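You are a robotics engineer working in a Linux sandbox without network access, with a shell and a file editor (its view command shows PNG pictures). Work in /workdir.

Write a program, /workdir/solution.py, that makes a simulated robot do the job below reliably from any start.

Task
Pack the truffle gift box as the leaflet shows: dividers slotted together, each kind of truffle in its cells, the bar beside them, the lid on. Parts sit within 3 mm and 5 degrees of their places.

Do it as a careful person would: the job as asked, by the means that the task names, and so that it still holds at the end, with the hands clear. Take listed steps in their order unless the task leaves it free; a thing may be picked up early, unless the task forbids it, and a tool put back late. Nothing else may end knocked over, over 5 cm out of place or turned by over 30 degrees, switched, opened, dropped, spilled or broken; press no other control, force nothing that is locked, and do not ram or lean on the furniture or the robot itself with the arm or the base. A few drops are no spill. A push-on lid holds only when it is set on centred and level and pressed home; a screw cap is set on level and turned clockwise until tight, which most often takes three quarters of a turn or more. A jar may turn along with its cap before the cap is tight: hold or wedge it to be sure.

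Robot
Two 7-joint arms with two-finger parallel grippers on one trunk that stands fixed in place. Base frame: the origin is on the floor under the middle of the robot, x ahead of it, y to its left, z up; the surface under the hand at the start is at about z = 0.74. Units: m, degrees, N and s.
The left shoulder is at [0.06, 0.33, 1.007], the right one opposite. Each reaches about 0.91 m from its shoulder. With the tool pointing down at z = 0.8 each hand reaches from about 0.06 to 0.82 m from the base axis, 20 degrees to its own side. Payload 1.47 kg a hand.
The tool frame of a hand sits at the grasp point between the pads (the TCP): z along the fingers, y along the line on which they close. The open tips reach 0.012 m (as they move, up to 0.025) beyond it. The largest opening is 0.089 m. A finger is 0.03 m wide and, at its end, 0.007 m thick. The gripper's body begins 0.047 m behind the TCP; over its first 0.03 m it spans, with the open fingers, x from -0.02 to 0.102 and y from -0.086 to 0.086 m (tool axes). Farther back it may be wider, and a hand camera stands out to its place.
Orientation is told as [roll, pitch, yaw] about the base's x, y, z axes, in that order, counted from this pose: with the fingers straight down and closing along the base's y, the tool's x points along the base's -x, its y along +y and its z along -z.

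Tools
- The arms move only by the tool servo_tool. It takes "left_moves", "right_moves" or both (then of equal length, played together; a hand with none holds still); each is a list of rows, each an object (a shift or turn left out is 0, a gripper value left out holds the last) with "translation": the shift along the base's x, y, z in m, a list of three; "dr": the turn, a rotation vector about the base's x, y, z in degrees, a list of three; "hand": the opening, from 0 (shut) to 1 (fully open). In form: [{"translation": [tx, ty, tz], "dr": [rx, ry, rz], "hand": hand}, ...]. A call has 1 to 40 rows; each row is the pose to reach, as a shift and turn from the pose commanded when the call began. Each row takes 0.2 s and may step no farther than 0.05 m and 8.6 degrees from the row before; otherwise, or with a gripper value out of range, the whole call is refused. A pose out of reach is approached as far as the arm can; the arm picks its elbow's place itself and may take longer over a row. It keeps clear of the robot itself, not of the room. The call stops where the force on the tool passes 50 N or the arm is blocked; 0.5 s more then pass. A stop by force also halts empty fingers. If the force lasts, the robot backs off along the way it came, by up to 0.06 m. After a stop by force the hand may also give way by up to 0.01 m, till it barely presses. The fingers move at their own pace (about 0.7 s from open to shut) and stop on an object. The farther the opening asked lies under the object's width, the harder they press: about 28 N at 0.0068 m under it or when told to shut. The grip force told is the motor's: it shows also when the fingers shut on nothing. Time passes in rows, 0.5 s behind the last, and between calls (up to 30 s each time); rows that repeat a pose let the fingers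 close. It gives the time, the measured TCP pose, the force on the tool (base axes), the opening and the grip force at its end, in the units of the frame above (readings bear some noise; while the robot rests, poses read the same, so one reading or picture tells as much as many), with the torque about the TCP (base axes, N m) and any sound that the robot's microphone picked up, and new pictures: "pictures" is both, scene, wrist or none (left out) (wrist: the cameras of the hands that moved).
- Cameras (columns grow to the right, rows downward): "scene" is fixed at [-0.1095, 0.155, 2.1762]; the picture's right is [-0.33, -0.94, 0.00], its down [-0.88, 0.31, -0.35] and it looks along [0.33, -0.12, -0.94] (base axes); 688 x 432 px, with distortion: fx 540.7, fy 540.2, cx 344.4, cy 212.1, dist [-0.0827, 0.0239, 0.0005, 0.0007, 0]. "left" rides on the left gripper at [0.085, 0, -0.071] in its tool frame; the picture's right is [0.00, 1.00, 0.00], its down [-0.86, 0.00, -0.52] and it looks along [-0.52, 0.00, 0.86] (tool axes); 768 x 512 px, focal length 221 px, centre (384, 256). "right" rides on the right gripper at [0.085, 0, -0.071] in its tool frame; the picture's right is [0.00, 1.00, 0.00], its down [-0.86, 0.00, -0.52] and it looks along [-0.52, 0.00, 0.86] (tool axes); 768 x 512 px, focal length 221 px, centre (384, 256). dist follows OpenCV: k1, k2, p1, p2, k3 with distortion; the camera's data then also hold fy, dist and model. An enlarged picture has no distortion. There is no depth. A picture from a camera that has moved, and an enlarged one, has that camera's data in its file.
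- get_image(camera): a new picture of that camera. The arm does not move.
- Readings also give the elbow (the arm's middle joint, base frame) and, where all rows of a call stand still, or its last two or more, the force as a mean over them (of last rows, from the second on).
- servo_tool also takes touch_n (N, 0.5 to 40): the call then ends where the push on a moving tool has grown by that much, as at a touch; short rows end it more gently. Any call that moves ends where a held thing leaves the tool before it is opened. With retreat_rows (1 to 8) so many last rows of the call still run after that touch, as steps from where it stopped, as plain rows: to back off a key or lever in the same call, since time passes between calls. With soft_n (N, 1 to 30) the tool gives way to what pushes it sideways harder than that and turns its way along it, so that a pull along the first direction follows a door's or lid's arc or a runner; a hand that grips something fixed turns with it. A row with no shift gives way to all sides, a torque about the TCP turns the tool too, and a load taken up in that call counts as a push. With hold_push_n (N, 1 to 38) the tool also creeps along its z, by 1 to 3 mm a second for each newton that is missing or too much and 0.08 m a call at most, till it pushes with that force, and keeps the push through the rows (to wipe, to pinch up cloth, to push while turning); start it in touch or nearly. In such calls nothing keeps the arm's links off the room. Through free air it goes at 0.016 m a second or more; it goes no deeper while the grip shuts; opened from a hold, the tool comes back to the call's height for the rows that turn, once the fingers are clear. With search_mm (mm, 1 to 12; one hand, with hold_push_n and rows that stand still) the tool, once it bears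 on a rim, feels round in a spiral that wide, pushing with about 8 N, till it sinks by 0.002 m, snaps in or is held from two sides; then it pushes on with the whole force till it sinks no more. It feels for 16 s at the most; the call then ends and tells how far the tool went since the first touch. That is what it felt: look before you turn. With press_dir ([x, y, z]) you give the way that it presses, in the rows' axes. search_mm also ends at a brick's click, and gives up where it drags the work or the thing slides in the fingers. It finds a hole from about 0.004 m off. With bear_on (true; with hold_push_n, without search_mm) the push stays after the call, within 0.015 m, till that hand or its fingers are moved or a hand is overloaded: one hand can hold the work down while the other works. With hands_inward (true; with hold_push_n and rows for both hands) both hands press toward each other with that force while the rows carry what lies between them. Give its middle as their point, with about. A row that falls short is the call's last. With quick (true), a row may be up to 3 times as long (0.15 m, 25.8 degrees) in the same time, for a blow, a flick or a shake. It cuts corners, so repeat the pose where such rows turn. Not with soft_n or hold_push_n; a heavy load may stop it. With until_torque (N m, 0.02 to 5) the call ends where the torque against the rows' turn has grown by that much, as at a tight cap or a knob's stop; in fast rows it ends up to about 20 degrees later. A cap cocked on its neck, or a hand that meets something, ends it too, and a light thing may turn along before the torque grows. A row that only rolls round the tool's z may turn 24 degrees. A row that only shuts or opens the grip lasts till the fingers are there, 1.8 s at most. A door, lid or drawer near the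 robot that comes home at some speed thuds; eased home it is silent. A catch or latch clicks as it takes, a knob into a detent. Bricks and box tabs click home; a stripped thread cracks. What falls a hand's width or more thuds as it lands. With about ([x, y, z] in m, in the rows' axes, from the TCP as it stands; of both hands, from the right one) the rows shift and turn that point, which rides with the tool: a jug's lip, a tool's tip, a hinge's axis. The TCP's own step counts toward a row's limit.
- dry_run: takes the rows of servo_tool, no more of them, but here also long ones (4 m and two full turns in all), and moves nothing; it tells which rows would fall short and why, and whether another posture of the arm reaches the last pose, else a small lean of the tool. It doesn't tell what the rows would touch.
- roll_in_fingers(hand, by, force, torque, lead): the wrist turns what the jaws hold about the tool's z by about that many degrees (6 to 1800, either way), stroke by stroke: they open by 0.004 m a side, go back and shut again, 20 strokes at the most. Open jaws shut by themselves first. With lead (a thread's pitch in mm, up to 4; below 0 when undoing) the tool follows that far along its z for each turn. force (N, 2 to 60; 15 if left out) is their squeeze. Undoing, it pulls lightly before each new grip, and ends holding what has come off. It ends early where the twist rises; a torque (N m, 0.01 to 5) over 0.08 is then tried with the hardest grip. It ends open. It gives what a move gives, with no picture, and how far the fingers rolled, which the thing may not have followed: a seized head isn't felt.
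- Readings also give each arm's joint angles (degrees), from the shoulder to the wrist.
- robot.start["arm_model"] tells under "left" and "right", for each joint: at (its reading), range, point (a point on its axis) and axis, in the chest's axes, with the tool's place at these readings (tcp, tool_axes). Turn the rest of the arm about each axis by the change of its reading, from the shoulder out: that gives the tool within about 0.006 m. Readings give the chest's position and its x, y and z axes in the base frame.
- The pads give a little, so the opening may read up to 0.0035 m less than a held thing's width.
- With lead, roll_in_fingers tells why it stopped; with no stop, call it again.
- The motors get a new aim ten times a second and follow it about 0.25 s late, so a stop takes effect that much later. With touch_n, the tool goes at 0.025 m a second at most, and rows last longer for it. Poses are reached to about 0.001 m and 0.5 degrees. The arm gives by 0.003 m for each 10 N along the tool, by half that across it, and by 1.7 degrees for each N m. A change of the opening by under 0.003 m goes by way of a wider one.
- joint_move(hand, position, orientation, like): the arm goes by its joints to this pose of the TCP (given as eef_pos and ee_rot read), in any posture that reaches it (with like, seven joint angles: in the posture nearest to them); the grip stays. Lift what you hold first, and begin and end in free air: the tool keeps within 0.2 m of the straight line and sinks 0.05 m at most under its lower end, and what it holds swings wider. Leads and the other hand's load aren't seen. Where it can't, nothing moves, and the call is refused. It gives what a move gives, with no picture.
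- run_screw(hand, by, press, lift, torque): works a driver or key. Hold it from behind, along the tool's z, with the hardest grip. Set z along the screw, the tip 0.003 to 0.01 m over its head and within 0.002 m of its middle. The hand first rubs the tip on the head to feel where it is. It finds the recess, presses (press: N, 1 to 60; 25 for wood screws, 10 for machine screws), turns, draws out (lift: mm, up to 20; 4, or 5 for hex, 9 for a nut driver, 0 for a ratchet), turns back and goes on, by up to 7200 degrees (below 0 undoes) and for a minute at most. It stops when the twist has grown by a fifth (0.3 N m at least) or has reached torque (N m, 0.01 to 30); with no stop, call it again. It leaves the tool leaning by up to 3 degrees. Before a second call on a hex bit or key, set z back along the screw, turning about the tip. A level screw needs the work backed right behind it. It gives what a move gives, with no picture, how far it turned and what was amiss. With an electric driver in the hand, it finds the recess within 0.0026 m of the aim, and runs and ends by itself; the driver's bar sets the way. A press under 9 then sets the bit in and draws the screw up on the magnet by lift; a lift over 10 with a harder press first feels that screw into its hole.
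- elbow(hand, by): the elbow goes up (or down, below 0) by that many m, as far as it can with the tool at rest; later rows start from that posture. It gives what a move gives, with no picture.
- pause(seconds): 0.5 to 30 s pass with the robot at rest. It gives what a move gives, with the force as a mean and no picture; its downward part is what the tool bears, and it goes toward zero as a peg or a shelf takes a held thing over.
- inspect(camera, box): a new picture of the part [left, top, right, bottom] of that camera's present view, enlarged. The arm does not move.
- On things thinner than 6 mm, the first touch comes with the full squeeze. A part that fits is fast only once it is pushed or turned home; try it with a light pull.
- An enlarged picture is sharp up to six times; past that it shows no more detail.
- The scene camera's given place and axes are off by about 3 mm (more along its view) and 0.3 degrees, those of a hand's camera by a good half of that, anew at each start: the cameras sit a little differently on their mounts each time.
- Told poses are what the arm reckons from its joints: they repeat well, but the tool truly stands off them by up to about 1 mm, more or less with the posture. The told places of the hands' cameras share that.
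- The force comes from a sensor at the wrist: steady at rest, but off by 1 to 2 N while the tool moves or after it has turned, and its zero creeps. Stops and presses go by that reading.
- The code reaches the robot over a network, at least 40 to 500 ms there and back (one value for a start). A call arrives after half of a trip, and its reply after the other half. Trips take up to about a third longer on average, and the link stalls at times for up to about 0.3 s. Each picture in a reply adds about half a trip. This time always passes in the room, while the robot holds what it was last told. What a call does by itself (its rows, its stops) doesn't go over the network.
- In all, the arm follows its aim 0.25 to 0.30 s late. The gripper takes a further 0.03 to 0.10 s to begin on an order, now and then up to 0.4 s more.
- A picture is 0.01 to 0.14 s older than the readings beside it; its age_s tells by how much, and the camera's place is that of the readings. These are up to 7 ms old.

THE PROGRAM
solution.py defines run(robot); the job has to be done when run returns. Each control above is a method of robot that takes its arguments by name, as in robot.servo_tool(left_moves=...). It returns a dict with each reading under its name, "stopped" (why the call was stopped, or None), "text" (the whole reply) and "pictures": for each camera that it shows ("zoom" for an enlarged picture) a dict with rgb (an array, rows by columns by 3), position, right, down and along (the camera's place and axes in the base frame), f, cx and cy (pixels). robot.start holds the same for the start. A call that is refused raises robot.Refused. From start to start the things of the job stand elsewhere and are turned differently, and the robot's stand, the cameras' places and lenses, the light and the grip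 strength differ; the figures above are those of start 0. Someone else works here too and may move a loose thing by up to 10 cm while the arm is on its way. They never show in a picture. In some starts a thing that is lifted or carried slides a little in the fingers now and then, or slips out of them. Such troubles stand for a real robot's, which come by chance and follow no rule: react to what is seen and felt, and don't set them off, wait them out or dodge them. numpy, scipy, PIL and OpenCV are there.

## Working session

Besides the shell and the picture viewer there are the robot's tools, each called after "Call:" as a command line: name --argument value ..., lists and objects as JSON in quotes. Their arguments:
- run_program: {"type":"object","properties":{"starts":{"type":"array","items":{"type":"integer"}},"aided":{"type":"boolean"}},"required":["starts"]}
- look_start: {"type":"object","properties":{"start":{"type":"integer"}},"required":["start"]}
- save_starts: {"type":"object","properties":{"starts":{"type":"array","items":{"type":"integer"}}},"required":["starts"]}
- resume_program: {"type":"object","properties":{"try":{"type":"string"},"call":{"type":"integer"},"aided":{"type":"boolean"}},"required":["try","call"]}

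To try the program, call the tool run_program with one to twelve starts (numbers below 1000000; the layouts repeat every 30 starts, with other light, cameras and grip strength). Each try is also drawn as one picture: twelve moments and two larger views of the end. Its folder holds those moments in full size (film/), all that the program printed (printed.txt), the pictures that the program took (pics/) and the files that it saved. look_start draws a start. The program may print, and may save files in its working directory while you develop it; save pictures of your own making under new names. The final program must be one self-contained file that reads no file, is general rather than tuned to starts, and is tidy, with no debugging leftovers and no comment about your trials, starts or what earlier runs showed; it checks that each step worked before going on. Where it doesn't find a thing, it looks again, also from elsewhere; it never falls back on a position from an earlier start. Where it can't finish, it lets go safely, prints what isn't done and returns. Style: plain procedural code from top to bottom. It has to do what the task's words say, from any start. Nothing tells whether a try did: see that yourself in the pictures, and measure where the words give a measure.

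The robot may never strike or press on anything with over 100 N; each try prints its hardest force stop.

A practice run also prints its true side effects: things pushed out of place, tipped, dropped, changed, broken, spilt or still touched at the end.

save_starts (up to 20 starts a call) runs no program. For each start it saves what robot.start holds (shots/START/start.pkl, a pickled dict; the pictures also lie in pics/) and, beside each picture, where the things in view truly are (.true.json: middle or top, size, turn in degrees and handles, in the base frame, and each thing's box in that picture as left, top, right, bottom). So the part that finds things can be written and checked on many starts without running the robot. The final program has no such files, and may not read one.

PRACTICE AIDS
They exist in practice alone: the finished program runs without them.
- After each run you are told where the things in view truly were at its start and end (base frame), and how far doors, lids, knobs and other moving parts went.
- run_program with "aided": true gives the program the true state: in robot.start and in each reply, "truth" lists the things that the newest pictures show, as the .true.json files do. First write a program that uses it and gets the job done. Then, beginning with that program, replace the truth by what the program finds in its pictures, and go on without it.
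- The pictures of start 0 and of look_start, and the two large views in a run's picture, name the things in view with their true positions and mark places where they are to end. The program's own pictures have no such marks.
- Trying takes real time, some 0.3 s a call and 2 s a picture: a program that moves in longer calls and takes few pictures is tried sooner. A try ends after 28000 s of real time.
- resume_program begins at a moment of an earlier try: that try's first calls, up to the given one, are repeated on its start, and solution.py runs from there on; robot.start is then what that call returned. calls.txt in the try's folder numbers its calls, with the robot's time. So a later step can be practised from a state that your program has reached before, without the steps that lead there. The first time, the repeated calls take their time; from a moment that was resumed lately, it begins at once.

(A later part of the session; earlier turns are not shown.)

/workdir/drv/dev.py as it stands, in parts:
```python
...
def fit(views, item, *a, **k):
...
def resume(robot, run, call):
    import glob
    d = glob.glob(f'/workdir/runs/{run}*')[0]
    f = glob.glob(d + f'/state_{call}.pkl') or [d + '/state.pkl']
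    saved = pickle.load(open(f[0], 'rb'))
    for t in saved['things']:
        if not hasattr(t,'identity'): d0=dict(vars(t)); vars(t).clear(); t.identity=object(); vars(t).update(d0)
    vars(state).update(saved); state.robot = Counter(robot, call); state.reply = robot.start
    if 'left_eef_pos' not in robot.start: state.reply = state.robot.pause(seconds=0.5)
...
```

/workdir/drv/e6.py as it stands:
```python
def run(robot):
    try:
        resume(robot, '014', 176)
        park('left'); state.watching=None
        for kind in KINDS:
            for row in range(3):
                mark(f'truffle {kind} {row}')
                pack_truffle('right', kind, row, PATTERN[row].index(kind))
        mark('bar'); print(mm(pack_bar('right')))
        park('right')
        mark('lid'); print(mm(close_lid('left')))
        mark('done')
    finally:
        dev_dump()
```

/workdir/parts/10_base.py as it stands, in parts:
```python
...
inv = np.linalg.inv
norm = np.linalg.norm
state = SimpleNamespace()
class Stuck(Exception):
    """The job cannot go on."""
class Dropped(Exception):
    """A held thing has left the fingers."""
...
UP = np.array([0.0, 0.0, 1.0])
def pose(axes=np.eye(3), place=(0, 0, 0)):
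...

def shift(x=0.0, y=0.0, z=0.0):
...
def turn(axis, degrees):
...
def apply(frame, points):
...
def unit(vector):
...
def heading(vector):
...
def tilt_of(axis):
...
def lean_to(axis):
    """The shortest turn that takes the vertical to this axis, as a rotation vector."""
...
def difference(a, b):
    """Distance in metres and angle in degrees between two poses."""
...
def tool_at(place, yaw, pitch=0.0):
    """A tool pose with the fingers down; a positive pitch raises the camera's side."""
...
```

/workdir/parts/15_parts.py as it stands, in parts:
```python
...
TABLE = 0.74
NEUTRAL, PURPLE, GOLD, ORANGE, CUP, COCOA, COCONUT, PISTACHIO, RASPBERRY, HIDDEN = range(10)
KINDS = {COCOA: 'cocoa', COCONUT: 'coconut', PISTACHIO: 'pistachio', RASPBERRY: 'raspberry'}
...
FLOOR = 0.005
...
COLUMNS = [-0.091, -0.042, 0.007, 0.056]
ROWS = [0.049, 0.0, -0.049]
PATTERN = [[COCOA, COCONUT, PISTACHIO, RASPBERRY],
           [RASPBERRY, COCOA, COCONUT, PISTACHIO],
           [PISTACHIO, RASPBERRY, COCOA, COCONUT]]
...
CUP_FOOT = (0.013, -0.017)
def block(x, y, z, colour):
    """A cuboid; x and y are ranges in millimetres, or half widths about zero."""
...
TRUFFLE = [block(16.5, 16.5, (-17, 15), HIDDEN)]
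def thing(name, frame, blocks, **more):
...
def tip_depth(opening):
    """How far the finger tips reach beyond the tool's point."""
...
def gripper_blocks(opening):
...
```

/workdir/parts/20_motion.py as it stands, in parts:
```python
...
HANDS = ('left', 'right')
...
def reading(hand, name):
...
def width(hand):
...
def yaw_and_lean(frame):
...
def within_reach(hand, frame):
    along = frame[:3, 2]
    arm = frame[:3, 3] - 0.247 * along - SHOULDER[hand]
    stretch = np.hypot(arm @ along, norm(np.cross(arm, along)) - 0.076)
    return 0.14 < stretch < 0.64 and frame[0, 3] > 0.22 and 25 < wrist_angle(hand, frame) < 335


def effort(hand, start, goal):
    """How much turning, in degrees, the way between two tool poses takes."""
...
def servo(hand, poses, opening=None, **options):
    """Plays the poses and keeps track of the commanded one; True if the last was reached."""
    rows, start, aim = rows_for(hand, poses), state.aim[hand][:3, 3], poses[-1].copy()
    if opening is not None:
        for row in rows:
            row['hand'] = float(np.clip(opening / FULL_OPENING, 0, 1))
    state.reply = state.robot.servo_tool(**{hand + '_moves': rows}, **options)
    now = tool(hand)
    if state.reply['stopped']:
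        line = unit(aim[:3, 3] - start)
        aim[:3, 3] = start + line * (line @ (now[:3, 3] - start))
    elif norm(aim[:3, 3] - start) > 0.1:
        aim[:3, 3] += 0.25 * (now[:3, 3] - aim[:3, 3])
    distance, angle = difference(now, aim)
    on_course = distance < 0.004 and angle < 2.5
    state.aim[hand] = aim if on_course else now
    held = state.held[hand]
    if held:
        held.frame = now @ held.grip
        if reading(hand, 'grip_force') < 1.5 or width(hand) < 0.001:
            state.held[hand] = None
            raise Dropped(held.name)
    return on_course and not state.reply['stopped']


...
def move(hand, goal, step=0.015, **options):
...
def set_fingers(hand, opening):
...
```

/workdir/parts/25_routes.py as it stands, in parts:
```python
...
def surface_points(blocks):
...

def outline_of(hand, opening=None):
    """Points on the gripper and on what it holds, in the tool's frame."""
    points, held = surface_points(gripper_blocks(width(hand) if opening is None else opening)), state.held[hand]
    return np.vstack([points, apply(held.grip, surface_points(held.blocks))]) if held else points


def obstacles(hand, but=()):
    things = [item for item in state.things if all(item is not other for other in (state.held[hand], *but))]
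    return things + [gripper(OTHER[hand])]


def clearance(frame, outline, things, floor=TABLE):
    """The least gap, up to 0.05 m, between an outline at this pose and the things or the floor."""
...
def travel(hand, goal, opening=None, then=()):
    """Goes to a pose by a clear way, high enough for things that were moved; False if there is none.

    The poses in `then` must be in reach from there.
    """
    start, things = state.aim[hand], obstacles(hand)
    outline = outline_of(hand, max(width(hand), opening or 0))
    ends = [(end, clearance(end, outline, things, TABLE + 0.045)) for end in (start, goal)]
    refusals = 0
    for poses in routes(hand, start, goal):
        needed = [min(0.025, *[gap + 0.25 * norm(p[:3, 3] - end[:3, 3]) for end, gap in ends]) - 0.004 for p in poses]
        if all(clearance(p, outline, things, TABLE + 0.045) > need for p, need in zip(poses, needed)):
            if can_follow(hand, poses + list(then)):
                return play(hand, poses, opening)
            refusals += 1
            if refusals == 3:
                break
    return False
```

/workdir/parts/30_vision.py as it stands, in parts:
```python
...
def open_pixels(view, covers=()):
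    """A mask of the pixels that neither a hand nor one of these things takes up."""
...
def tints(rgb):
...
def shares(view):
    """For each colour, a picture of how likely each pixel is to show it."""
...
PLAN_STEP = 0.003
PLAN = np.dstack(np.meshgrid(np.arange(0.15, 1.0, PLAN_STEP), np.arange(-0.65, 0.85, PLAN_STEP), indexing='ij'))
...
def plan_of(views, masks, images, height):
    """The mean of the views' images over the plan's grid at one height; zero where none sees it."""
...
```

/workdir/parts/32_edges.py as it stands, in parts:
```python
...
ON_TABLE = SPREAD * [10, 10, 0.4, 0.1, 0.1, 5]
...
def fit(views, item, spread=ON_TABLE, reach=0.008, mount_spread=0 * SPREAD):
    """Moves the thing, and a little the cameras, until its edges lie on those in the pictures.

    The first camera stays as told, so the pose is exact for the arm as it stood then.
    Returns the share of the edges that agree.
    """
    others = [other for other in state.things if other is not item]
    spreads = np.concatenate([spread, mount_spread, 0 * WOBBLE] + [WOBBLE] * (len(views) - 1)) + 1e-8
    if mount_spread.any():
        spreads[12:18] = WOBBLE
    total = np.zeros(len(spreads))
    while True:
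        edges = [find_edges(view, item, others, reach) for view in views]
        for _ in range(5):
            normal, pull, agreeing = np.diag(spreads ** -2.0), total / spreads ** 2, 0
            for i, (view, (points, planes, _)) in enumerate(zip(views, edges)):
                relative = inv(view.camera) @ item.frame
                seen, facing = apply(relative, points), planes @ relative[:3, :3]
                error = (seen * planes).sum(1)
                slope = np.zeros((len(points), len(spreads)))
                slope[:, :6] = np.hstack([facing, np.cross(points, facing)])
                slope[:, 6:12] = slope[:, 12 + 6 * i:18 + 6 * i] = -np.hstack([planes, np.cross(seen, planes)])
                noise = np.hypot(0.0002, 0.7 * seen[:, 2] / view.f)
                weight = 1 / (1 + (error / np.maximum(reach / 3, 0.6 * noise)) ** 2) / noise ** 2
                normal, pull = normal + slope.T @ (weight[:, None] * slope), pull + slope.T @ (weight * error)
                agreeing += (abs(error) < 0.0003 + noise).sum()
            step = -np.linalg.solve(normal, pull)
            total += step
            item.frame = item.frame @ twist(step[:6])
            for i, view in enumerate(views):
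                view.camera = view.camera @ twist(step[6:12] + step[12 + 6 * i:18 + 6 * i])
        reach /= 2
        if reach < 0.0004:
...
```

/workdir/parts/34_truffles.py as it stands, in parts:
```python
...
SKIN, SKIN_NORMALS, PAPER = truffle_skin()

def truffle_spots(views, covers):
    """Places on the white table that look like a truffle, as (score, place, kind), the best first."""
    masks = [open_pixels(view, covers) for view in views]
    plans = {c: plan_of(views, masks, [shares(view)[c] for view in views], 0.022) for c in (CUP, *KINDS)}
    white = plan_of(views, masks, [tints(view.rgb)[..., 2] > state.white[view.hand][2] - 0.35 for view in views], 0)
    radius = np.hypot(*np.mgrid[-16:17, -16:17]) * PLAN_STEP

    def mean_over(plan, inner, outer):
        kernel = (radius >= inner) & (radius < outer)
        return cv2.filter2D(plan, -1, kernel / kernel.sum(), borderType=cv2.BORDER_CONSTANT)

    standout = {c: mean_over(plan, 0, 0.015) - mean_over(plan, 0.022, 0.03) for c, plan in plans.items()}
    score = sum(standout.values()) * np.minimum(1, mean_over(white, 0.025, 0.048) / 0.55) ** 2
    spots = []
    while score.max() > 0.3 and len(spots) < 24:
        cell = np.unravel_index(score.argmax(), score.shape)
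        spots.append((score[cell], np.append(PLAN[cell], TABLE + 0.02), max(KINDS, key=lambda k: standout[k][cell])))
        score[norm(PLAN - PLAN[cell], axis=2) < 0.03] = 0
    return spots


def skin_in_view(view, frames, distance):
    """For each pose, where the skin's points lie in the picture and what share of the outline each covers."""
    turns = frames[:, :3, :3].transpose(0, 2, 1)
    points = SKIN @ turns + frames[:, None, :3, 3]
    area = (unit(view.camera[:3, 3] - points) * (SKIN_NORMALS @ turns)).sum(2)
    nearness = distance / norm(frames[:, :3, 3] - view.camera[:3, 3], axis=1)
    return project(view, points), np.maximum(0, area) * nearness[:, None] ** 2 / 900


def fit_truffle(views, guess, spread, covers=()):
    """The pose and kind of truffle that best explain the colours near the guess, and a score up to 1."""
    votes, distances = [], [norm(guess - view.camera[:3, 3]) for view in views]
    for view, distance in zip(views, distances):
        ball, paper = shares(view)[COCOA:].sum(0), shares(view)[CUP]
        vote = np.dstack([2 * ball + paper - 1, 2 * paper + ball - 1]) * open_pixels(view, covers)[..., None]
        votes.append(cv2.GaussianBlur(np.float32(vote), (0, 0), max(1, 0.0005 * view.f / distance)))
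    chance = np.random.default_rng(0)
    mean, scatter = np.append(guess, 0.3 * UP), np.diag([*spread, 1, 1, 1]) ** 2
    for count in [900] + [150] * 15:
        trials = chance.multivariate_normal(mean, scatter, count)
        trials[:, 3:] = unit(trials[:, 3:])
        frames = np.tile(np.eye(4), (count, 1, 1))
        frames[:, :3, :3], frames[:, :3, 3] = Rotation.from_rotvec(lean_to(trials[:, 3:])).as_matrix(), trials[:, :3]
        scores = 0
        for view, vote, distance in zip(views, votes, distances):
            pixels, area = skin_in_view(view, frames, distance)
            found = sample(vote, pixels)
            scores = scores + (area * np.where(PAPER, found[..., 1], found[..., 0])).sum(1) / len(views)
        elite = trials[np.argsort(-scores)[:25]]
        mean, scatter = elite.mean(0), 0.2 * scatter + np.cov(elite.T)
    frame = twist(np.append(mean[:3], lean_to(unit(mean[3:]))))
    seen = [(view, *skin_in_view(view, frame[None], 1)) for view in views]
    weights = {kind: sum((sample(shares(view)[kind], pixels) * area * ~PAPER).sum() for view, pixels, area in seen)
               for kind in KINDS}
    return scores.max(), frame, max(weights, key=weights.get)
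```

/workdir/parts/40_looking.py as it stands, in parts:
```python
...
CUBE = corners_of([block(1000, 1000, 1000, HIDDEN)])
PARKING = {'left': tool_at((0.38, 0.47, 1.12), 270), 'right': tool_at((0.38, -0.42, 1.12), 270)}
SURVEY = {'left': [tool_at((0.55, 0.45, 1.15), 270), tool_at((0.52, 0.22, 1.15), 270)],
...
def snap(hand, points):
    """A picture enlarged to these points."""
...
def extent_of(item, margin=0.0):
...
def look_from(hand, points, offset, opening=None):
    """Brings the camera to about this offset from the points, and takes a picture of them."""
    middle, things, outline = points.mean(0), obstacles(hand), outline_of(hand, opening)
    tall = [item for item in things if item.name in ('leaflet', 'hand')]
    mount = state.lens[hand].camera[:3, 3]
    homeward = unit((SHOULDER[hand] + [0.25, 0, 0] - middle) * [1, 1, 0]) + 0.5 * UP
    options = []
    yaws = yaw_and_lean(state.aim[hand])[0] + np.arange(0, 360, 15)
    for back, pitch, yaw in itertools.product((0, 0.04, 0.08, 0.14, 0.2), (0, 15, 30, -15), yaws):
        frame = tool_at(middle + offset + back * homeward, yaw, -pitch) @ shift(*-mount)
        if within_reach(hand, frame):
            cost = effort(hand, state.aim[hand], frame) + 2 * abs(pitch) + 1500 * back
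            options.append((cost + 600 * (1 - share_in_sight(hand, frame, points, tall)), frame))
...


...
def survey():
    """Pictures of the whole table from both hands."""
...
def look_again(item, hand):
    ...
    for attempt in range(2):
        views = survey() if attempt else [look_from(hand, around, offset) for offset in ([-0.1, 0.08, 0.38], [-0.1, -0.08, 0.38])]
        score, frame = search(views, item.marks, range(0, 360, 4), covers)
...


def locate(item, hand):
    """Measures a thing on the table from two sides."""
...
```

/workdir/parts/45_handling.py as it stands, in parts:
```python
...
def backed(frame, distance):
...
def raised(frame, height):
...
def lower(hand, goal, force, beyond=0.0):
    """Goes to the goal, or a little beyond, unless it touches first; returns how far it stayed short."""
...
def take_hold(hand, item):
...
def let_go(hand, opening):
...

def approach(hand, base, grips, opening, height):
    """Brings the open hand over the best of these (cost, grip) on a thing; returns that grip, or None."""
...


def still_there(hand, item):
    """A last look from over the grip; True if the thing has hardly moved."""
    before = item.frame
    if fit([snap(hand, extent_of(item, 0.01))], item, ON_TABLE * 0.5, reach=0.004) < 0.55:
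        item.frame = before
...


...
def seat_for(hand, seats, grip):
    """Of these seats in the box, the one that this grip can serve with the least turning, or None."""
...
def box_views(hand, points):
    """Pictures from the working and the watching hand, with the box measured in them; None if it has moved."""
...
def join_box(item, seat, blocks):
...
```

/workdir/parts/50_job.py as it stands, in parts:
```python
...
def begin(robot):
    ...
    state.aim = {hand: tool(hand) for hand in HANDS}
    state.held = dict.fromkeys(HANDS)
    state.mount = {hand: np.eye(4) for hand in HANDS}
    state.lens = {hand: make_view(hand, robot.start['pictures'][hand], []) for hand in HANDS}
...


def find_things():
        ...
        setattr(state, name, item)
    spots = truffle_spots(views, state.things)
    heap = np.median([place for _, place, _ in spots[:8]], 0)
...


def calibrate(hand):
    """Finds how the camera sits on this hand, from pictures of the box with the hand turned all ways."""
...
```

View /workdir/view/a.png

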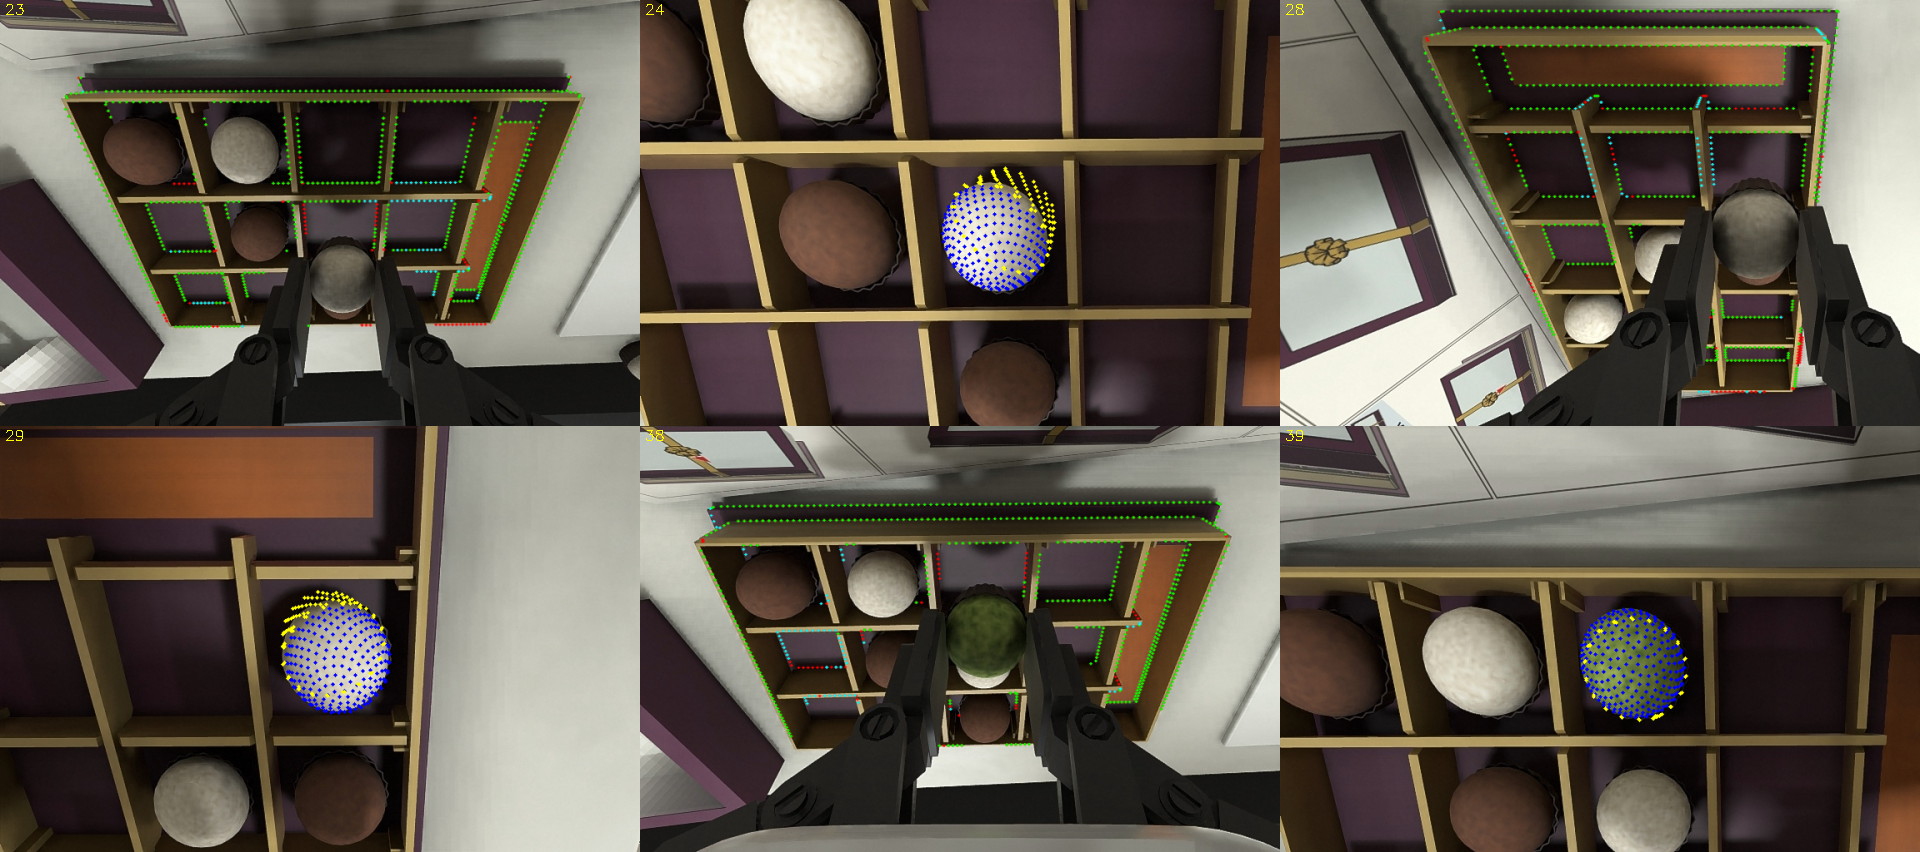

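```bash
cd /workdir && python3 - <<'E'
s=open('parts/32_edges.py').read()
s=s.replace("""                weight = 1 / (1 + (error / np.maximum(reach / 3, 0.6 * noise)) ** 2) / noise ** 2
""","""                weight = 1 / (1 + (error / np.maximum(reach / 3, 0.6 * noise)) ** 2) / noise ** 2 / (1 + len(points) / 60)
""")
s=s.replace("""    others = [other for other in state.things if other is not item]
""","""    if spread is ON_TABLE:
        item.frame = shift(*item.frame[:2, 3], TABLE) @ turn('z', heading(item.frame[:3, 0]))
    others = [other for other in state.things if other is not item]
""")
open('parts/32_edges.py','w').write(s)
s=open('parts/34_truffles.py').read()
s=s.replace('''def fit_truffle(views, guess, spread, covers=()):
    """The pose and kind of truffle that best explain the colours near the guess, and a score up to 1."""
''','''def fit_truffle(views, guess, spread, covers=()):
    """A score up to 1, and the pose and kind of truffle that best explain the colours near the guess.

    The spread tells how far it may be off: across and in height in metres, and in tilt in radians.
    """
''')
s=s.replace("""    mean, scatter = np.append(guess, 0.3 * UP), np.diag([*spread, 1, 1, 1]) ** 2
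""","""    expected, spread = np.append(guess, UP), np.repeat(spread, [2, 1, 3])
    mean, scatter = expected, np.diag(spread ** 2)
""")
s=s.replace("        scores = 0\n","        scores = -0.002 * (((trials - expected) / spread) ** 2).sum(1)\n")
a=s.index('def truffle_spots'); b=s.index('def skin_in_view')
s=s[:a]+'''def truffle_spots(views, covers):
    """Places on the white table or in the box that look like a truffle, as (score, place, kind)."""
    masks = [open_pixels(view, covers) for view in views]
    plans = {c: plan_of(views, masks, [shares(view)[c] for view in views], 0.022) for c in (CUP, *KINDS)}
    white = plan_of(views, masks, [tints(view.rgb)[..., 2] > state.white[view.hand][2] - 0.35 for view in views], 0)
    in_box = (abs((PLAN - state.box.frame[:2, 3]) @ state.box.frame[:2, :2]) < [0.12, 0.078]).all(2)
    plans[CUP][in_box], white[in_box] = 0, 1
    radius = np.hypot(*np.mgrid[-16:17, -16:17]) * PLAN_STEP

    def mean_over(plan, inner, outer):
        kernel = (radius >= inner) & (radius < outer)
        return cv2.filter2D(plan, -1, kernel / kernel.sum(), borderType=cv2.BORDER_CONSTANT)

    standout = {c: mean_over(plan, 0, 0.015) - mean_over(plan, 0.022, 0.03) for c, plan in plans.items()}
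    score = sum(standout.values()) * np.minimum(1, mean_over(white, 0.025, 0.048) / 0.55) ** 2
    spots = []
    while score.max() > 0.25 and len(spots) < 30:
        cell = np.unravel_index(score.argmax(), score.shape)
        spots.append((score[cell], np.append(PLAN[cell], TABLE + 0.02), max(KINDS, key=lambda k: standout[k][cell])))
        score[norm(PLAN - PLAN[cell], axis=2) < 0.03] = 0
    return spots


'''+s[b:]
open('parts/34_truffles.py','w').write(s)
s=open('parts/20_motion.py').read().replace("0.14 < stretch","0.12 < stretch")
open('parts/20_motion.py','w').write(s)
s=open('parts/45_handling.py').read()
a=s.index('def approach'); b=s.index('def still_there')
s=s[:a]+'''def approach(hand, base, grips, opening, height, floor=TABLE):
    """Brings the hand over the best of these (cost, tool pose on a thing) that is free; returns it, or None."""
    outline, things, options = outline_of(hand, opening), obstacles(hand, but=[base]), []
    ranked = [(cost + effort(hand, state.aim[hand], base.frame @ grip), grip) for cost, grip in grips
              if all(within_reach(hand, backed(base.frame @ grip, back)) for back in (0, height))]
    for cost, grip in sorted(ranked, key=lambda option: option[0]):
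        if sum(total < cost for total, _ in options) >= 12:
            break
        gaps = (clearance(backed(base.frame @ grip, back), outline, things, floor) for back in (0, 0.012, height))
        gaps = list(itertools.takewhile(lambda gap: gap > 0.0005, gaps))
        if len(gaps) == 3:
            options.append((cost + 40000 * max(0, 0.005 - min(gaps)), grip))
    for _, grip in sorted(options, key=lambda option: option[0])[:12]:
        if travel(hand, backed(base.frame @ grip, height), opening, then=[base.frame @ grip]):
            return grip
    return None


'''+s[b:]
s=s.replace("item, ON_TABLE * 0.5, reach=0.004)","item, reach=0.004)")
open('parts/45_handling.py','w').write(s)
s=open('parts/25_routes.py').read()
s=s.replace('''def outline_of(hand, opening=None):
    """Points on the gripper and on what it holds, in the tool's frame."""
    points, held = surface_points(gripper_blocks(width(hand) if opening is None else opening)), state.held[hand]
    return np.vstack([points, apply(held.grip, surface_points(held.blocks))]) if held else points
''','''def outline_of(hand, opening=None):
    """Points on the gripper, in the tool's frame."""
    return surface_points(gripper_blocks(width(hand) if opening is None else opening))


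def laden_outline(hand, opening):
    """Points on the gripper, at the wider of its present opening and this one, and on what it holds."""
    points, held = outline_of(hand, max(width(hand), opening or 0)), state.held[hand]
    return np.vstack([points, apply(held.grip, surface_points(held.blocks))]) if held else points
''')
s=s.replace("""    outline = outline_of(hand, max(width(hand), opening or 0))
""","""    outline, opening = laden_outline(hand, opening), None if state.held[hand] else opening
""")
open('parts/25_routes.py','w').write(s)
s=open('parts/40_looking.py').read().replace("obstacles(hand), outline_of(hand, opening)","obstacles(hand), laden_outline(hand, opening)")
open('parts/40_looking.py','w').write(s)
s=open('parts/50_job.py').read()
a=s.index("    spots = truffle_spots"); b=s.index("def calibrate")
s=s[:a]+"    seek_truffles(views)\n\n\n"+s[b:]
s=s.replace("    state.held = dict.fromkeys(HANDS)\n","    state.held, state.watching = dict.fromkeys(HANDS), None\n    state.packed, state.flat_spots, state.false_spots = [], [], []\n")
open('parts/50_job.py','w').write(s)
s=open('drv/dev.py').read().replace("    vars(state).update(saved);","    saved={**dict(watching=None,packed=[],flat_spots=[],false_spots=[]),**saved}\n    for t in saved['things']:\n        if t.name=='truffle' and not hasattr(t,'confirmed'): t.confirmed=False\n    vars(state).update(saved);")
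open('drv/dev.py','w').write(s)
E
cat > parts/54_truffles.py <<'E'


# ---------------------------------------------------------------- truffles

TRUFFLE_OPENING = 0.040
TRUFFLE_SIDES = ([-0.08, -0.04, 0.15], [0.01, 0.08, 0.15])
ANY_TILT, UPRIGHT = 3.0, 0.01


def named(name):
    return [item for item in state.things if item.name == name]


def cell_frame(row, column):
    return shift(COLUMNS[column], ROWS[row], FLOOR - CUP_FOOT[1])


def seek_truffles(views):
    """Adds the likeliest spots in these views until twelve truffles are accounted for."""
    known = [item.frame[:3, 3] for item in named('truffle')]
    known += [(state.box.frame @ cell_frame(*cell))[:3, 3] for cell in state.packed]
    spots = truffle_spots(views, named('leaflet') + named('lid') + named('rack') + named('bar'))
    if spots:
        heap = np.median(known or [place for _, place, _ in spots[:8]], 0)
        spots = [spot for spot in spots if all(norm((spot[1] - place)[:2]) > 0.024 for place in known + state.false_spots)]
        spots.sort(key=lambda spot: -spot[0] * np.exp(-(norm(spot[1] - heap) / 0.45) ** 2))
        state.things += [thing('truffle', shift(*place), TRUFFLE, kind=kind, confirmed=False)
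                         for _, place, kind in spots[:12 - len(known)]]


def seek_missing(hand, truffle):
    """Forgets a truffle that is not where it was thought to be, and looks round that place."""
    state.things.remove(truffle)
    around = np.append(truffle.frame[:2, 3], TABLE) + CUBE * [0.13, 0.13, 0]
    seek_truffles([look_from(hand, around, side) for side in WIDE_SIDES])


def update_truffle(truffle, views, spread):
    """Fits the truffle to the views; True if there is one."""
    score, frame, kind = fit_truffle(views, truffle.frame[:3, 3], spread, named('leaflet'))
    if score < 0.2 or not 0.011 < frame[2, 3] - TABLE < 0.06:
        return False
    truffle.frame, truffle.kind = frame if tilt_of(frame[:3, 2]) > 11 else shift(*frame[:3, 3]), kind
    truffle.confirmed = True
    return True


def truffle_grips(truffle):
    """Grips on the ball: by the finger tips along its axis, or else such that it can be stood up."""
    tip, grips = tip_depth(0.031), []
    to_truffle = pose(truffle.frame[:3, :3].T)
    for yaw in range(0, 360, 15):
        if tilt_of(truffle.frame[:3, 2]) < 30:
            grips += [(100000 * high, tool_at((0, 0, tip + high), yaw)) for high in (0.0015, 0.0035, 0.0055)]
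        for pitch, high in itertools.product(range(-45, 46, 15), (-0.002, 0.002, 0.005)):
            aside = 0.008 * np.sin(np.radians(pitch))
            grip = to_truffle @ tool_at((0, 0, 0), yaw, pitch) @ shift(aside, 0, -tip - high)
            grips.append((800 + 8 * tilt_of(-grip[:3, 2]) + 600 * grip[2, 1] ** 2 + 30000 * high, grip))
    return grips


def close_on_truffle(hand, truffle, goal):
    """Goes down to the goal and holds the truffle lightly; True if it is held."""
    move(hand, backed(goal, 0.018))
    if lower(hand, goal, 4) < 0.003:
        set_fingers(hand, 0.028)
        if reading(hand, 'grip_force') < 8:
            set_fingers(hand, 0.024)
        if width(hand) > 0.025 and reading(hand, 'grip_force') > 5:
            take_hold(hand, truffle)
            move(hand, raised(state.aim[hand], 0.025), step=0.008)
            return True
    set_fingers(hand, TRUFFLE_OPENING)
    move(hand, backed(goal, 0.04))
    return False


def pick_truffle(hand, truffle, views):
    """Takes a truffle that was measured in these views; False if it has moved or is not held."""
    grip = approach(hand, truffle, truffle_grips(truffle), TRUFFLE_OPENING, 0.04)
    if grip is None:
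        raise Stuck(f'a {KINDS[truffle.kind]} truffle cannot be got at')
    place, last = truffle.frame[:3, 3], snap(hand, extent_of(truffle, 0.012))
    score, frame, _ = fit_truffle([last], place, [0.003, 0.0002, ANY_TILT], named('leaflet'))
    if score < 0.15 or norm(frame[:3, 3] - place) > 0.004:
        return False
    _, frame, _ = fit_truffle([last] + views, place, [0.002, 0.002, ANY_TILT], named('leaflet'))
    truffle.frame = pose(truffle.frame[:3, :3], frame[:3, 3])
    stood = truffle.frame
    if not close_on_truffle(hand, truffle, truffle.frame @ grip):
        return False
    if tilt_of(stood[:3, 2]) < 1 and norm((stood - state.box.frame)[:2, 3]) > 0.16:
        state.flat_spots.append(stood[:3, 3])
    return True


def stand_up(hand, truffle):
    """Puts the held truffle down as upright as the hand can lean, where another has stood."""
    grip, options = inv(truffle.grip), []
    spots = [(0, spot) for spot in state.flat_spots] + [(600, truffle.frame[:3, 3] - 0.025 * UP)]
    for (cost, spot), yaw, lean in itertools.product(spots, range(0, 360, 30), range(0, 51, 10)):
        plain = tool_at((0, 0, 0), yaw)[:3, :3] @ truffle.grip[:3, :3]
        tilt = lean_to(plain[:, 2])
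        if lean < tilt_of(plain[:, 2]) + 10:
            axes = Rotation.from_rotvec(-unit(tilt) * min(norm(tilt), np.radians(lean))).as_matrix() @ plain
            frame = pose(axes, spot + UP * (CUP_FOOT[1] - (SKIN @ axes[2]).min()))
            if all(norm((item.frame[:3, 3] - spot)[:2]) > 0.045 for item in named('truffle') if item is not truffle):
                options.append((cost + 20 * tilt_of(axes[:, 2]) + 1500 * norm(spot[:2] - [0.48, -0.25]), frame @ grip))
    goal = approach(hand, thing('spot', np.eye(4), []), options, TRUFFLE_OPENING, 0.03, TABLE + 0.005)
    if goal is None:
        raise Stuck('there is no room to stand a truffle up')
    move(hand, raised(goal, 0.01), step=0.006)
    lower(hand, goal, 2.5, beyond=0.003)
    let_go(hand, TRUFFLE_OPENING)
    move(hand, backed(state.aim[hand], 0.04), step=0.008)
    truffle.frame = shift(*truffle.frame[:3, 3])


def fetch_truffle(hand, kind):
    """Picks up a truffle of this kind, upright in the fingers."""
    def best():
        loose = ([item for item in named('truffle') if item.kind == kind]
                 or [item for item in named('truffle') if not item.confirmed])
        return min(loose, key=lambda item: tilt_of(item.frame[:3, 2])) if loose else None

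    for _ in range(16):
        truffle = best()
        if truffle is None:
            state.things = [item for item in state.things if item.name != 'truffle']
            seek_truffles(survey())
            continue
        views = [look_from(hand, extent_of(truffle, 0.014), side, TRUFFLE_OPENING) for side in TRUFFLE_SIDES]
        if not update_truffle(truffle, views, [0.005, 0.004, ANY_TILT]):
            state.false_spots += [truffle.frame[:3, 3]] * (not truffle.confirmed)
            seek_missing(hand, truffle)
        elif truffle.kind == kind and (state.flat_spots or truffle is best()) and pick_truffle(hand, truffle, views):
            if tilt_of(-truffle.grip[:3, 2]) < 7:
                return truffle
            stand_up(hand, truffle)
    raise Stuck(f'no {KINDS[kind]} truffle can be picked up')


def set_in_cell(hand, truffle, cell):
    """Lowers the held truffle into its cell as far as the fingers can open there, and lets it go."""
    box, grip, outline = state.box, inv(truffle.grip), outline_of(hand, 0.036)
    seats = [cell_frame(*cell) @ turn('z', yaw - yaw_and_lean(grip)[0]) for yaw in range(0, 360, 90)]
    seats = [next(raised(seat, z) for z in np.arange(0.0005, 0.05, 0.0005)
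                  if clearance(box.frame @ raised(seat, z) @ grip, outline, [box]) > 0.0008) for seat in seats]
    lowest = [seat for seat in seats if seat[2, 3] < min(other[2, 3] for other in seats) + 0.001]
    for _ in range(4):
        seat = seat_for(hand, seats if seat_for(hand, lowest, grip) is None else lowest, grip)
        if seat is None or not travel(hand, raised(box.frame @ seat @ grip, 0.038)):
            raise Stuck('there is no way to a cell')
        before = box.frame
        if box_views(hand, extent_of(box)) and difference(before, box.frame)[0] < 0.005:
            goal = box.frame @ seat @ grip
            move(hand, raised(goal, 0.026))
            lower(hand, goal, 4)
            let_go(hand, 0.036)
            move(hand, raised(goal, 0.03))
            return
    raise Stuck('the box cannot be measured')


def offset_in_cell(hand, truffle, cell):
    """How far the truffle stands from the middle of its cell, seen from above; None if it does not stand there."""
    kind = truffle.kind
    truffle.frame = state.box.frame @ cell_frame(*cell)
    view = look_from(hand, truffle.frame[:3, 3] + CUBE * [0.055, 0.055, 0.017], [0, 0, 0.14])
    if fit([view], state.box, reach=0.004) < 0.5:
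        locate(state.box, hand)
        return offset_in_cell(hand, truffle, cell)
    middle = (state.box.frame @ cell_frame(*cell))[:3, 3]
    truffle.frame = shift(*middle)
    lying = tilt_of(fit_truffle([view], middle, [0.004, 0.0003, ANY_TILT])[1][:3, 2]) > 62
    if update_truffle(truffle, [view], [0.004, 0.0003, UPRIGHT]) and truffle.kind == kind and not lying:
        return norm((truffle.frame[:3, 3] - middle)[:2])
    return None


def centre_in_cell(hand, truffle, cell):
    """Sets the truffle anew until it stands in the middle of its cell; False if it is not there."""
    for _ in range(4):
        offset = offset_in_cell(hand, truffle, cell)
        print('offset', cell, offset)
        if offset is None or offset < 0.0018:
            return offset is not None
        square = heading(state.box.frame[:3, 0])
        grips = [(100000 * high, tool_at((0, 0, tip_depth(0.031) + high), square + yaw))
                 for high in (0.004, 0.006) for yaw in range(0, 360, 90)]
        grip = approach(hand, truffle, grips, TRUFFLE_OPENING, 0.04)
        if grip is not None and close_on_truffle(hand, truffle, truffle.frame @ grip):
            set_in_cell(hand, truffle, cell)
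    raise Stuck('a truffle does not stay in the middle of its cell')


def pack_truffle(hand, cell):
    for _ in range(5):
        try:
            truffle = fetch_truffle(hand, PATTERN[cell[0]][cell[1]])
            set_in_cell(hand, truffle, cell)
            if centre_in_cell(hand, truffle, cell):
                join_box(truffle, cell_frame(*cell), [block(13, 13, (-17, 14), HIDDEN)])
                state.packed.append(cell)
                return
        except Dropped as dropped:
            truffle = dropped.args[0]
        seek_missing(hand, truffle)
    raise Stuck('a cell cannot be filled')
E
python3 - <<'E'
s=open('/workdir/parts/20_motion.py').read().replace("raise Dropped(held.name)","raise Dropped(held)")
open('/workdir/parts/20_motion.py','w').write(s)
s=open('/workdir/parts/40_looking.py').read()
s=s.replace("for offset in ([-0.1, 0.08, 0.38], [-0.1, -0.08, 0.38])]","for offset in WIDE_SIDES]").replace("PARKING = ","WIDE_SIDES = ([-0.08, 0.08, 0.33], [-0.08, -0.08, 0.33])\nPARKING = ",1)
open('/workdir/parts/40_looking.py','w').write(s)
E
sed -i "s/pack_truffle('right', kind, row, PATTERN\[row\].index(kind))/pack_truffle('right', (row, PATTERN[row].index(kind)))/" drv/e6.py; ./build.sh dev e6
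```

```text
1402 solution.py
```

Call:
resume_program --try "014_start0" --call 176

```text
start 0: the program crashed; ended at 1072 s after 586 calls; force stops 0; side effects: none; picture: runs/017_start0/film.png
truly, at the start (base frame, m): gift box middle [0.428, 0.042, 0.753], turned -92.0 degrees; short card divider middle [0.529, 0.298, 0.755], turned -71.0 degrees; short card divider middle [0.56, 0.308, 0.755], turned -71.0 degrees; short card divider middle [0.591, 0.319, 0.755], turned -71.0 degrees; short card divider middle [0.623, 0.329, 0.755], turned -71.0 degrees; long card divider middle [0.654, 0.339, 0.755], turned -71.0 degrees; long card divider middle [0.685, 0.349, 0.755], turned -71.0 degrees; cocoa truffle middle [0.303, -0.117, 0.756], turned 0.0 degrees; cocoa truffle middle [0.407, -0.174, 0.762], turned 47.0 degrees; cocoa truffle middle [0.475, -0.153, 0.762], turned 3.0 degrees; coconut truffle middle [0.276, -0.238, 0.756], turned -112.0 degrees; coconut truffle middle [0.397, -0.263, 0.762], turned 150.0 degrees; coconut truffle middle [0.47, -0.237, 0.762], turned 22.0 degrees; pistachio truffle middle [0.295, -0.357, 0.76], turned 22.0 degrees; pistachio truffle middle [0.405, -0.317, 0.762], turned -90.0 degrees; pistachio truffle middle [0.469, -0.317, 0.762], turned -90.0 degrees
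truly, at the end (base frame, m): gift box middle [0.43, 0.041, 0.753], turned -92.0 degrees; short card divider middle [0.432, 0.108, 0.755], turned 178.0 degrees; short card divider middle [0.431, 0.059, 0.755], turned 178.0 degrees; short card divider middle [0.429, 0.01, 0.755], turned 178.0 degrees; short card divider middle [0.428, -0.039, 0.755], turned 178.0 degrees; long card divider middle [0.455, 0.053, 0.755], turned -92.0 degrees; long card divider middle [0.406, 0.054, 0.755], turned -92.0 degrees; cocoa truffle middle [0.381, 0.035, 0.761], turned 13.0 degrees; cocoa truffle middle [0.481, 0.129, 0.761], turned 60.0 degrees; cocoa truffle middle [0.431, 0.082, 0.761], turned 15.0 degrees; coconut truffle middle [0.432, -0.019, 0.761], turned 84.0 degrees; coconut truffle middle [0.479, 0.081, 0.761], turned 163.0 degrees; coconut truffle middle [0.376, -0.016, 0.761], turned 44.0 degrees; pistachio truffle middle [0.433, 0.042, 0.761], turned -109.0 degrees; pistachio truffle middle [0.478, 0.032, 0.761], turned -62.0 degrees; pistachio truffle middle [0.482, -0.012, 0.761], turned -103.0 degrees
4 -0.3 | 0.0 -0.0 0.0)
  truffle [105] coconut 0.60 [431.6 -20.7 762.3] [ 2.7 -5.4 -0.1] tilt 97
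  truffle [105] coconut 0.24 [430.4 -18.1 762.3] [ 1.5 -2.9 -0.2] tilt 0
offset (1, 3) None
  truffle [108, 109] pistachio 0.84 [473.3 -14.1 762.3] [-3.7  5.9  2.3] tilt 97
  truffle [110] pistachio 0.73 [473.4 -15.3 762.3] [ 0.2 -1.2 -0. ] tilt 93
  truffle [110, 108, 109] pistachio 0.78 [473.2 -14.2 762.7] [-0.  -0.1  0.4] tilt 96
  truffle [111, 112] pistachio 0.72 [ 469.2 -263.1  762.5] [  0.8 -18.5  -6.1] tilt 114
  truffle [113] pistachio 0.79 [ 468.4 -264.   762.4] [-0.8 -0.9 -0. ] tilt 113
  truffle [113, 111, 112] pistachio 0.80 [ 469.  -263.4  762.1] [-0.2 -0.3 -0.3] tilt 113
  truffle [114, 115] pistachio 0.67 [ 471.  -225.7  762.4] [ 0.5 11.9 -7.6] tilt 7
  truffle [116] pistachio 0.73 [ 471.7 -225.6  762.5] [0.7 0.1 0. ] tilt 9
  truffle [116, 114, 115] pistachio 0.74 [ 471.1 -225.7  762.5] [0.1 0.  0. ] tilt 9
  fit box [117] 0.77 (-0.0 1.1 0.5 | -0.0 0.0 0.2)
  fit box [118] 0.67 (-0.4 0.0 -0.5 | 0.0 -0.0 -0.1)
  truffle [118] coconut 0.57 [425.5 -17.1 762.3] [-4.7 -2.2 -0.1] tilt 85
  truffle [118] coconut 0.31 [425.2 -15.5 762.4] [-5.  -0.6 -0.1] tilt 0
offset (1, 3) None
  truffle [121, 122] pistachio 0.91 [398.8  -1.2 781.8] [-3.2 -2.2 21.8] tilt 42
  truffle [123] pistachio 0.71 [400.2  -0.7 781.8] [1.3 0.5 0.1] tilt 55
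  truffle [123, 121, 122] pistachio 0.75 [399.1  -1.  783. ] [0.2 0.2 1.2] tilt 31
  truffle [124, 125] pistachio 0.72 [ 469.2 -243.2  761.8] [ 0.1  1.1 -3.6] tilt 6
  truffle [126] pistachio 0.74 [ 470.  -242.7  761.8] [0.7 0.5 0. ] tilt 9
  truffle [126, 124, 125] pistachio 0.74 [ 469.4 -243.1  761.7] [ 0.2  0.1 -0. ] tilt 8
  fit box [127] 0.77 (-0.3 -0.3 0.3 | -0.0 -0.0 0.1)
  fit box [128] 0.67 (0.3 0.4 -0.4 | 0.0 0.0 -0.0)
  truffle [128] coconut 0.61 [434.7 -19.4 762.3] [ 4.3 -4.6 -0.1] tilt 97
  truffle [128] coconut 0.24 [433.9 -16.6 762.2] [ 3.5 -1.8 -0.1] tilt 0
offset (1, 3) None
Traceback (most recent call last):
  File "solution.py", line 1396, in run
    pack_truffle('right', (row, PATTERN[row].index(kind)))
    ~~~~~~~~~~~~^^^^^^^^^^^^^^^^^^^^^^^^^^^^^^^^^^^^^^^^^^
  File "solution.py", line 1274, in pack_truffle
    raise Stuck('a cell cannot be filled')
<run_path>.Stuck: a cell cannot be filled
```

```bash
cd /workdir; grep -n "==\|offset\|STOP\|dry" runs/017_start0/printed.txt | cut -c1-150; awk '/== truffle 6 1/,/== truffle 7 0/' runs/017_start0/printed.txt | cut -c1-130
```

```text
1:== truffle 5 0 call 178 t 296.5 cpu 0
9:offset (0, 0) 0.0017366021322895975
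10:== truffle 5 1 call 201 t 329.0 cpu 5
18:offset (1, 1) 0.0015964513204658939
19:== truffle 5 2 call 225 t 365.1 cpu 9
27:offset (2, 2) 0.0014263634508753155
28:== truffle 6 0 call 249 t 400.3 cpu 14
36:offset (0, 1) 0.0009776691502232156
37:== truffle 6 1 call 273 t 435.4 cpu 18
45:offset (1, 2) None
53:offset (1, 2) 0.0010741036974705619
54:== truffle 6 2 call 326 t 509.9 cpu 28
62:offset (2, 3) 0.0014911919989783313
63:== truffle 7 0 call 350 t 540.6 cpu 32
71:offset (0, 2) 0.0011266590000963052
72:== truffle 7 1 call 373 t 572.6 cpu 36
80:offset (1, 3) None
91:offset (1, 3) None
96:  dry: right hand would fall short: row 7, 8 (row 7: joint 1 at its end (1 is at the shoulder); short by 0.029 m and 2.0 degrees; another posture o
97:  dry: right hand would fall short: row 8, 9, 10 (row 8: joint 1 at its end (1 is at the shoulder); short by 0.029 m and 2.0 degrees; another postu
98:  dry: right hand would fall short: row 8, 9, 10 (row 8: joint 1 at its end (1 is at the shoulder); short by 0.007 m and 1.0 degrees; another postu
102:  dry: right hand would fall short: row 1, 2, 3, 4, 5, 6 (row 1: joint 1 at its end (1 is at the shoulder); short by 0.024 m and 4.0 degrees; anot
103:  dry: right hand would fall short: row 6, 7, 8, 9, 10 (row 6: joint 1 at its end (1 is at the shoulder); short by 0.025 m and 8.0 degrees; anothe
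104:  dry: right hand would fall short: row 6, 7, 8, 9, 10, 11 (row 6: joint 1 at its end (1 is at the shoulder); short by 0.027 m and 0.0 degrees; an
107:  dry: right hand would fall short: row 3, 4, 5, 6 (row 3: joint 1 at its end (1 is at the shoulder); short by 0.011 m and 2.0 degrees; another po
108:  dry: right hand would fall short: row 9, 10, 11 (row 9: joint 1 at its end (1 is at the shoulder); short by 0.021 m and 6.0 degrees; another pos
109:  dry: right hand would fall short: row 10, 11, 12 (row 10: joint 1 at its end (1 is at the shoulder); short by 0.021 m and 6.0 degrees; another p
110:  dry: right hand would fall short: row 7, 8 (row 7: joint 1 at its end (1 is at the shoulder); short by 0.03 m and 2.0 degrees; another posture o
111:  dry: right hand would fall short: row 8, 9, 10 (row 8: joint 1 at its end (1 is at the shoulder); short by 0.03 m and 2.0 degrees; another postu
112:  dry: right hand would fall short: row 8, 9, 10 (row 8: joint 1 at its end (1 is at the shoulder); short by 0.007 m and 1.0 degrees; another post
130:offset (1, 3) None
144:offset (1, 3) None
155:offset (1, 3) None
== truffle 6 1 call 273 t 435.4 cpu 18
  truffle [20, 21] coconut 0.44 [ 471.4 -237.2  764.9] [-2.6  1.8  4.9] tilt 6
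  truffle [22] coconut 0.43 [ 471.4 -238.   764.8] [ 0.  -0.9 -0.1] tilt 2
  truffle [22, 20, 21] coconut 0.41 [ 471.4 -237.6  764.7] [-0.1 -0.4 -0.2] tilt 2
  fit box [23] 0.78 (1.2 -0.2 -0.8 | 0.0 -0.1 -0.2)
  fit box [24] 0.91 (-1.2 0.5 1.0 | -0.0 0.1 0.2)
  truffle [24] coconut 0.24 [428.6  32.5 763.3] [-0.8 -1.4 -0.1] tilt 47
  truffle [24] coconut 0.19 [427.8  32.3 763.3] [-1.6 -1.5 -0. ] tilt 0
offset (1, 2) None
  truffle [27, 28] coconut 0.48 [ 278.3 -240.6  756. ] [-3.7 -1.6 -4. ] tilt 3
  truffle [29] coconut 0.42 [ 279.8 -240.   756. ] [1.4 0.6 0. ] tilt 1
  truffle [29, 27, 28] coconut 0.46 [ 278.6 -240.2  756.6] [0.3 0.3 0.6] tilt 3
  fit box [30] 0.71 (0.4 1.2 -0.6 | -0.0 -0.0 -0.4)
  fit box [31] 0.87 (0.4 0.2 -0.5 | 0.0 -0.1 0.1)
  truffle [31] coconut 0.30 [429.9  33.  762.2] [-0.9 -0.1 -0.1] tilt 9
  truffle [31] coconut 0.28 [429.7  33.3 762.2] [-1.   0.2 -0.1] tilt 0
offset (1, 2) 0.0010741036974705619
== truffle 6 2 call 326 t 509.9 cpu 28
  truffle [32, 33] coconut 0.32 [429.6  31.9 764. ] [0.6 0.9 4. ] tilt 9
  truffle [34] coconut 0.41 [430.2  32.6 763.9] [ 0.6  0.7 -0.1] tilt 14
  truffle [34, 32, 33] coconut 0.34 [430.   32.3 763.7] [ 0.3  0.4 -0.3] tilt 9
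  fit box [35] 0.82 (-0.7 0.4 0.3 | -0.0 0.1 0.0)
  fit box [36] 0.83 (0.2 -0.3 -0.4 | 0.0 -0.0 -0.1)
  truffle [36] coconut 0.31 [380.3 -15.2 762.2] [ 0.2 -1.6  0. ] tilt 16
  truffle [36] coconut 0.30 [380.  -15.1 762.2] [-0.1 -1.5 -0. ] tilt 0
offset (2, 3) 0.0014911919989783313
== truffle 7 0 call 350 t 540.6 cpu 32
```

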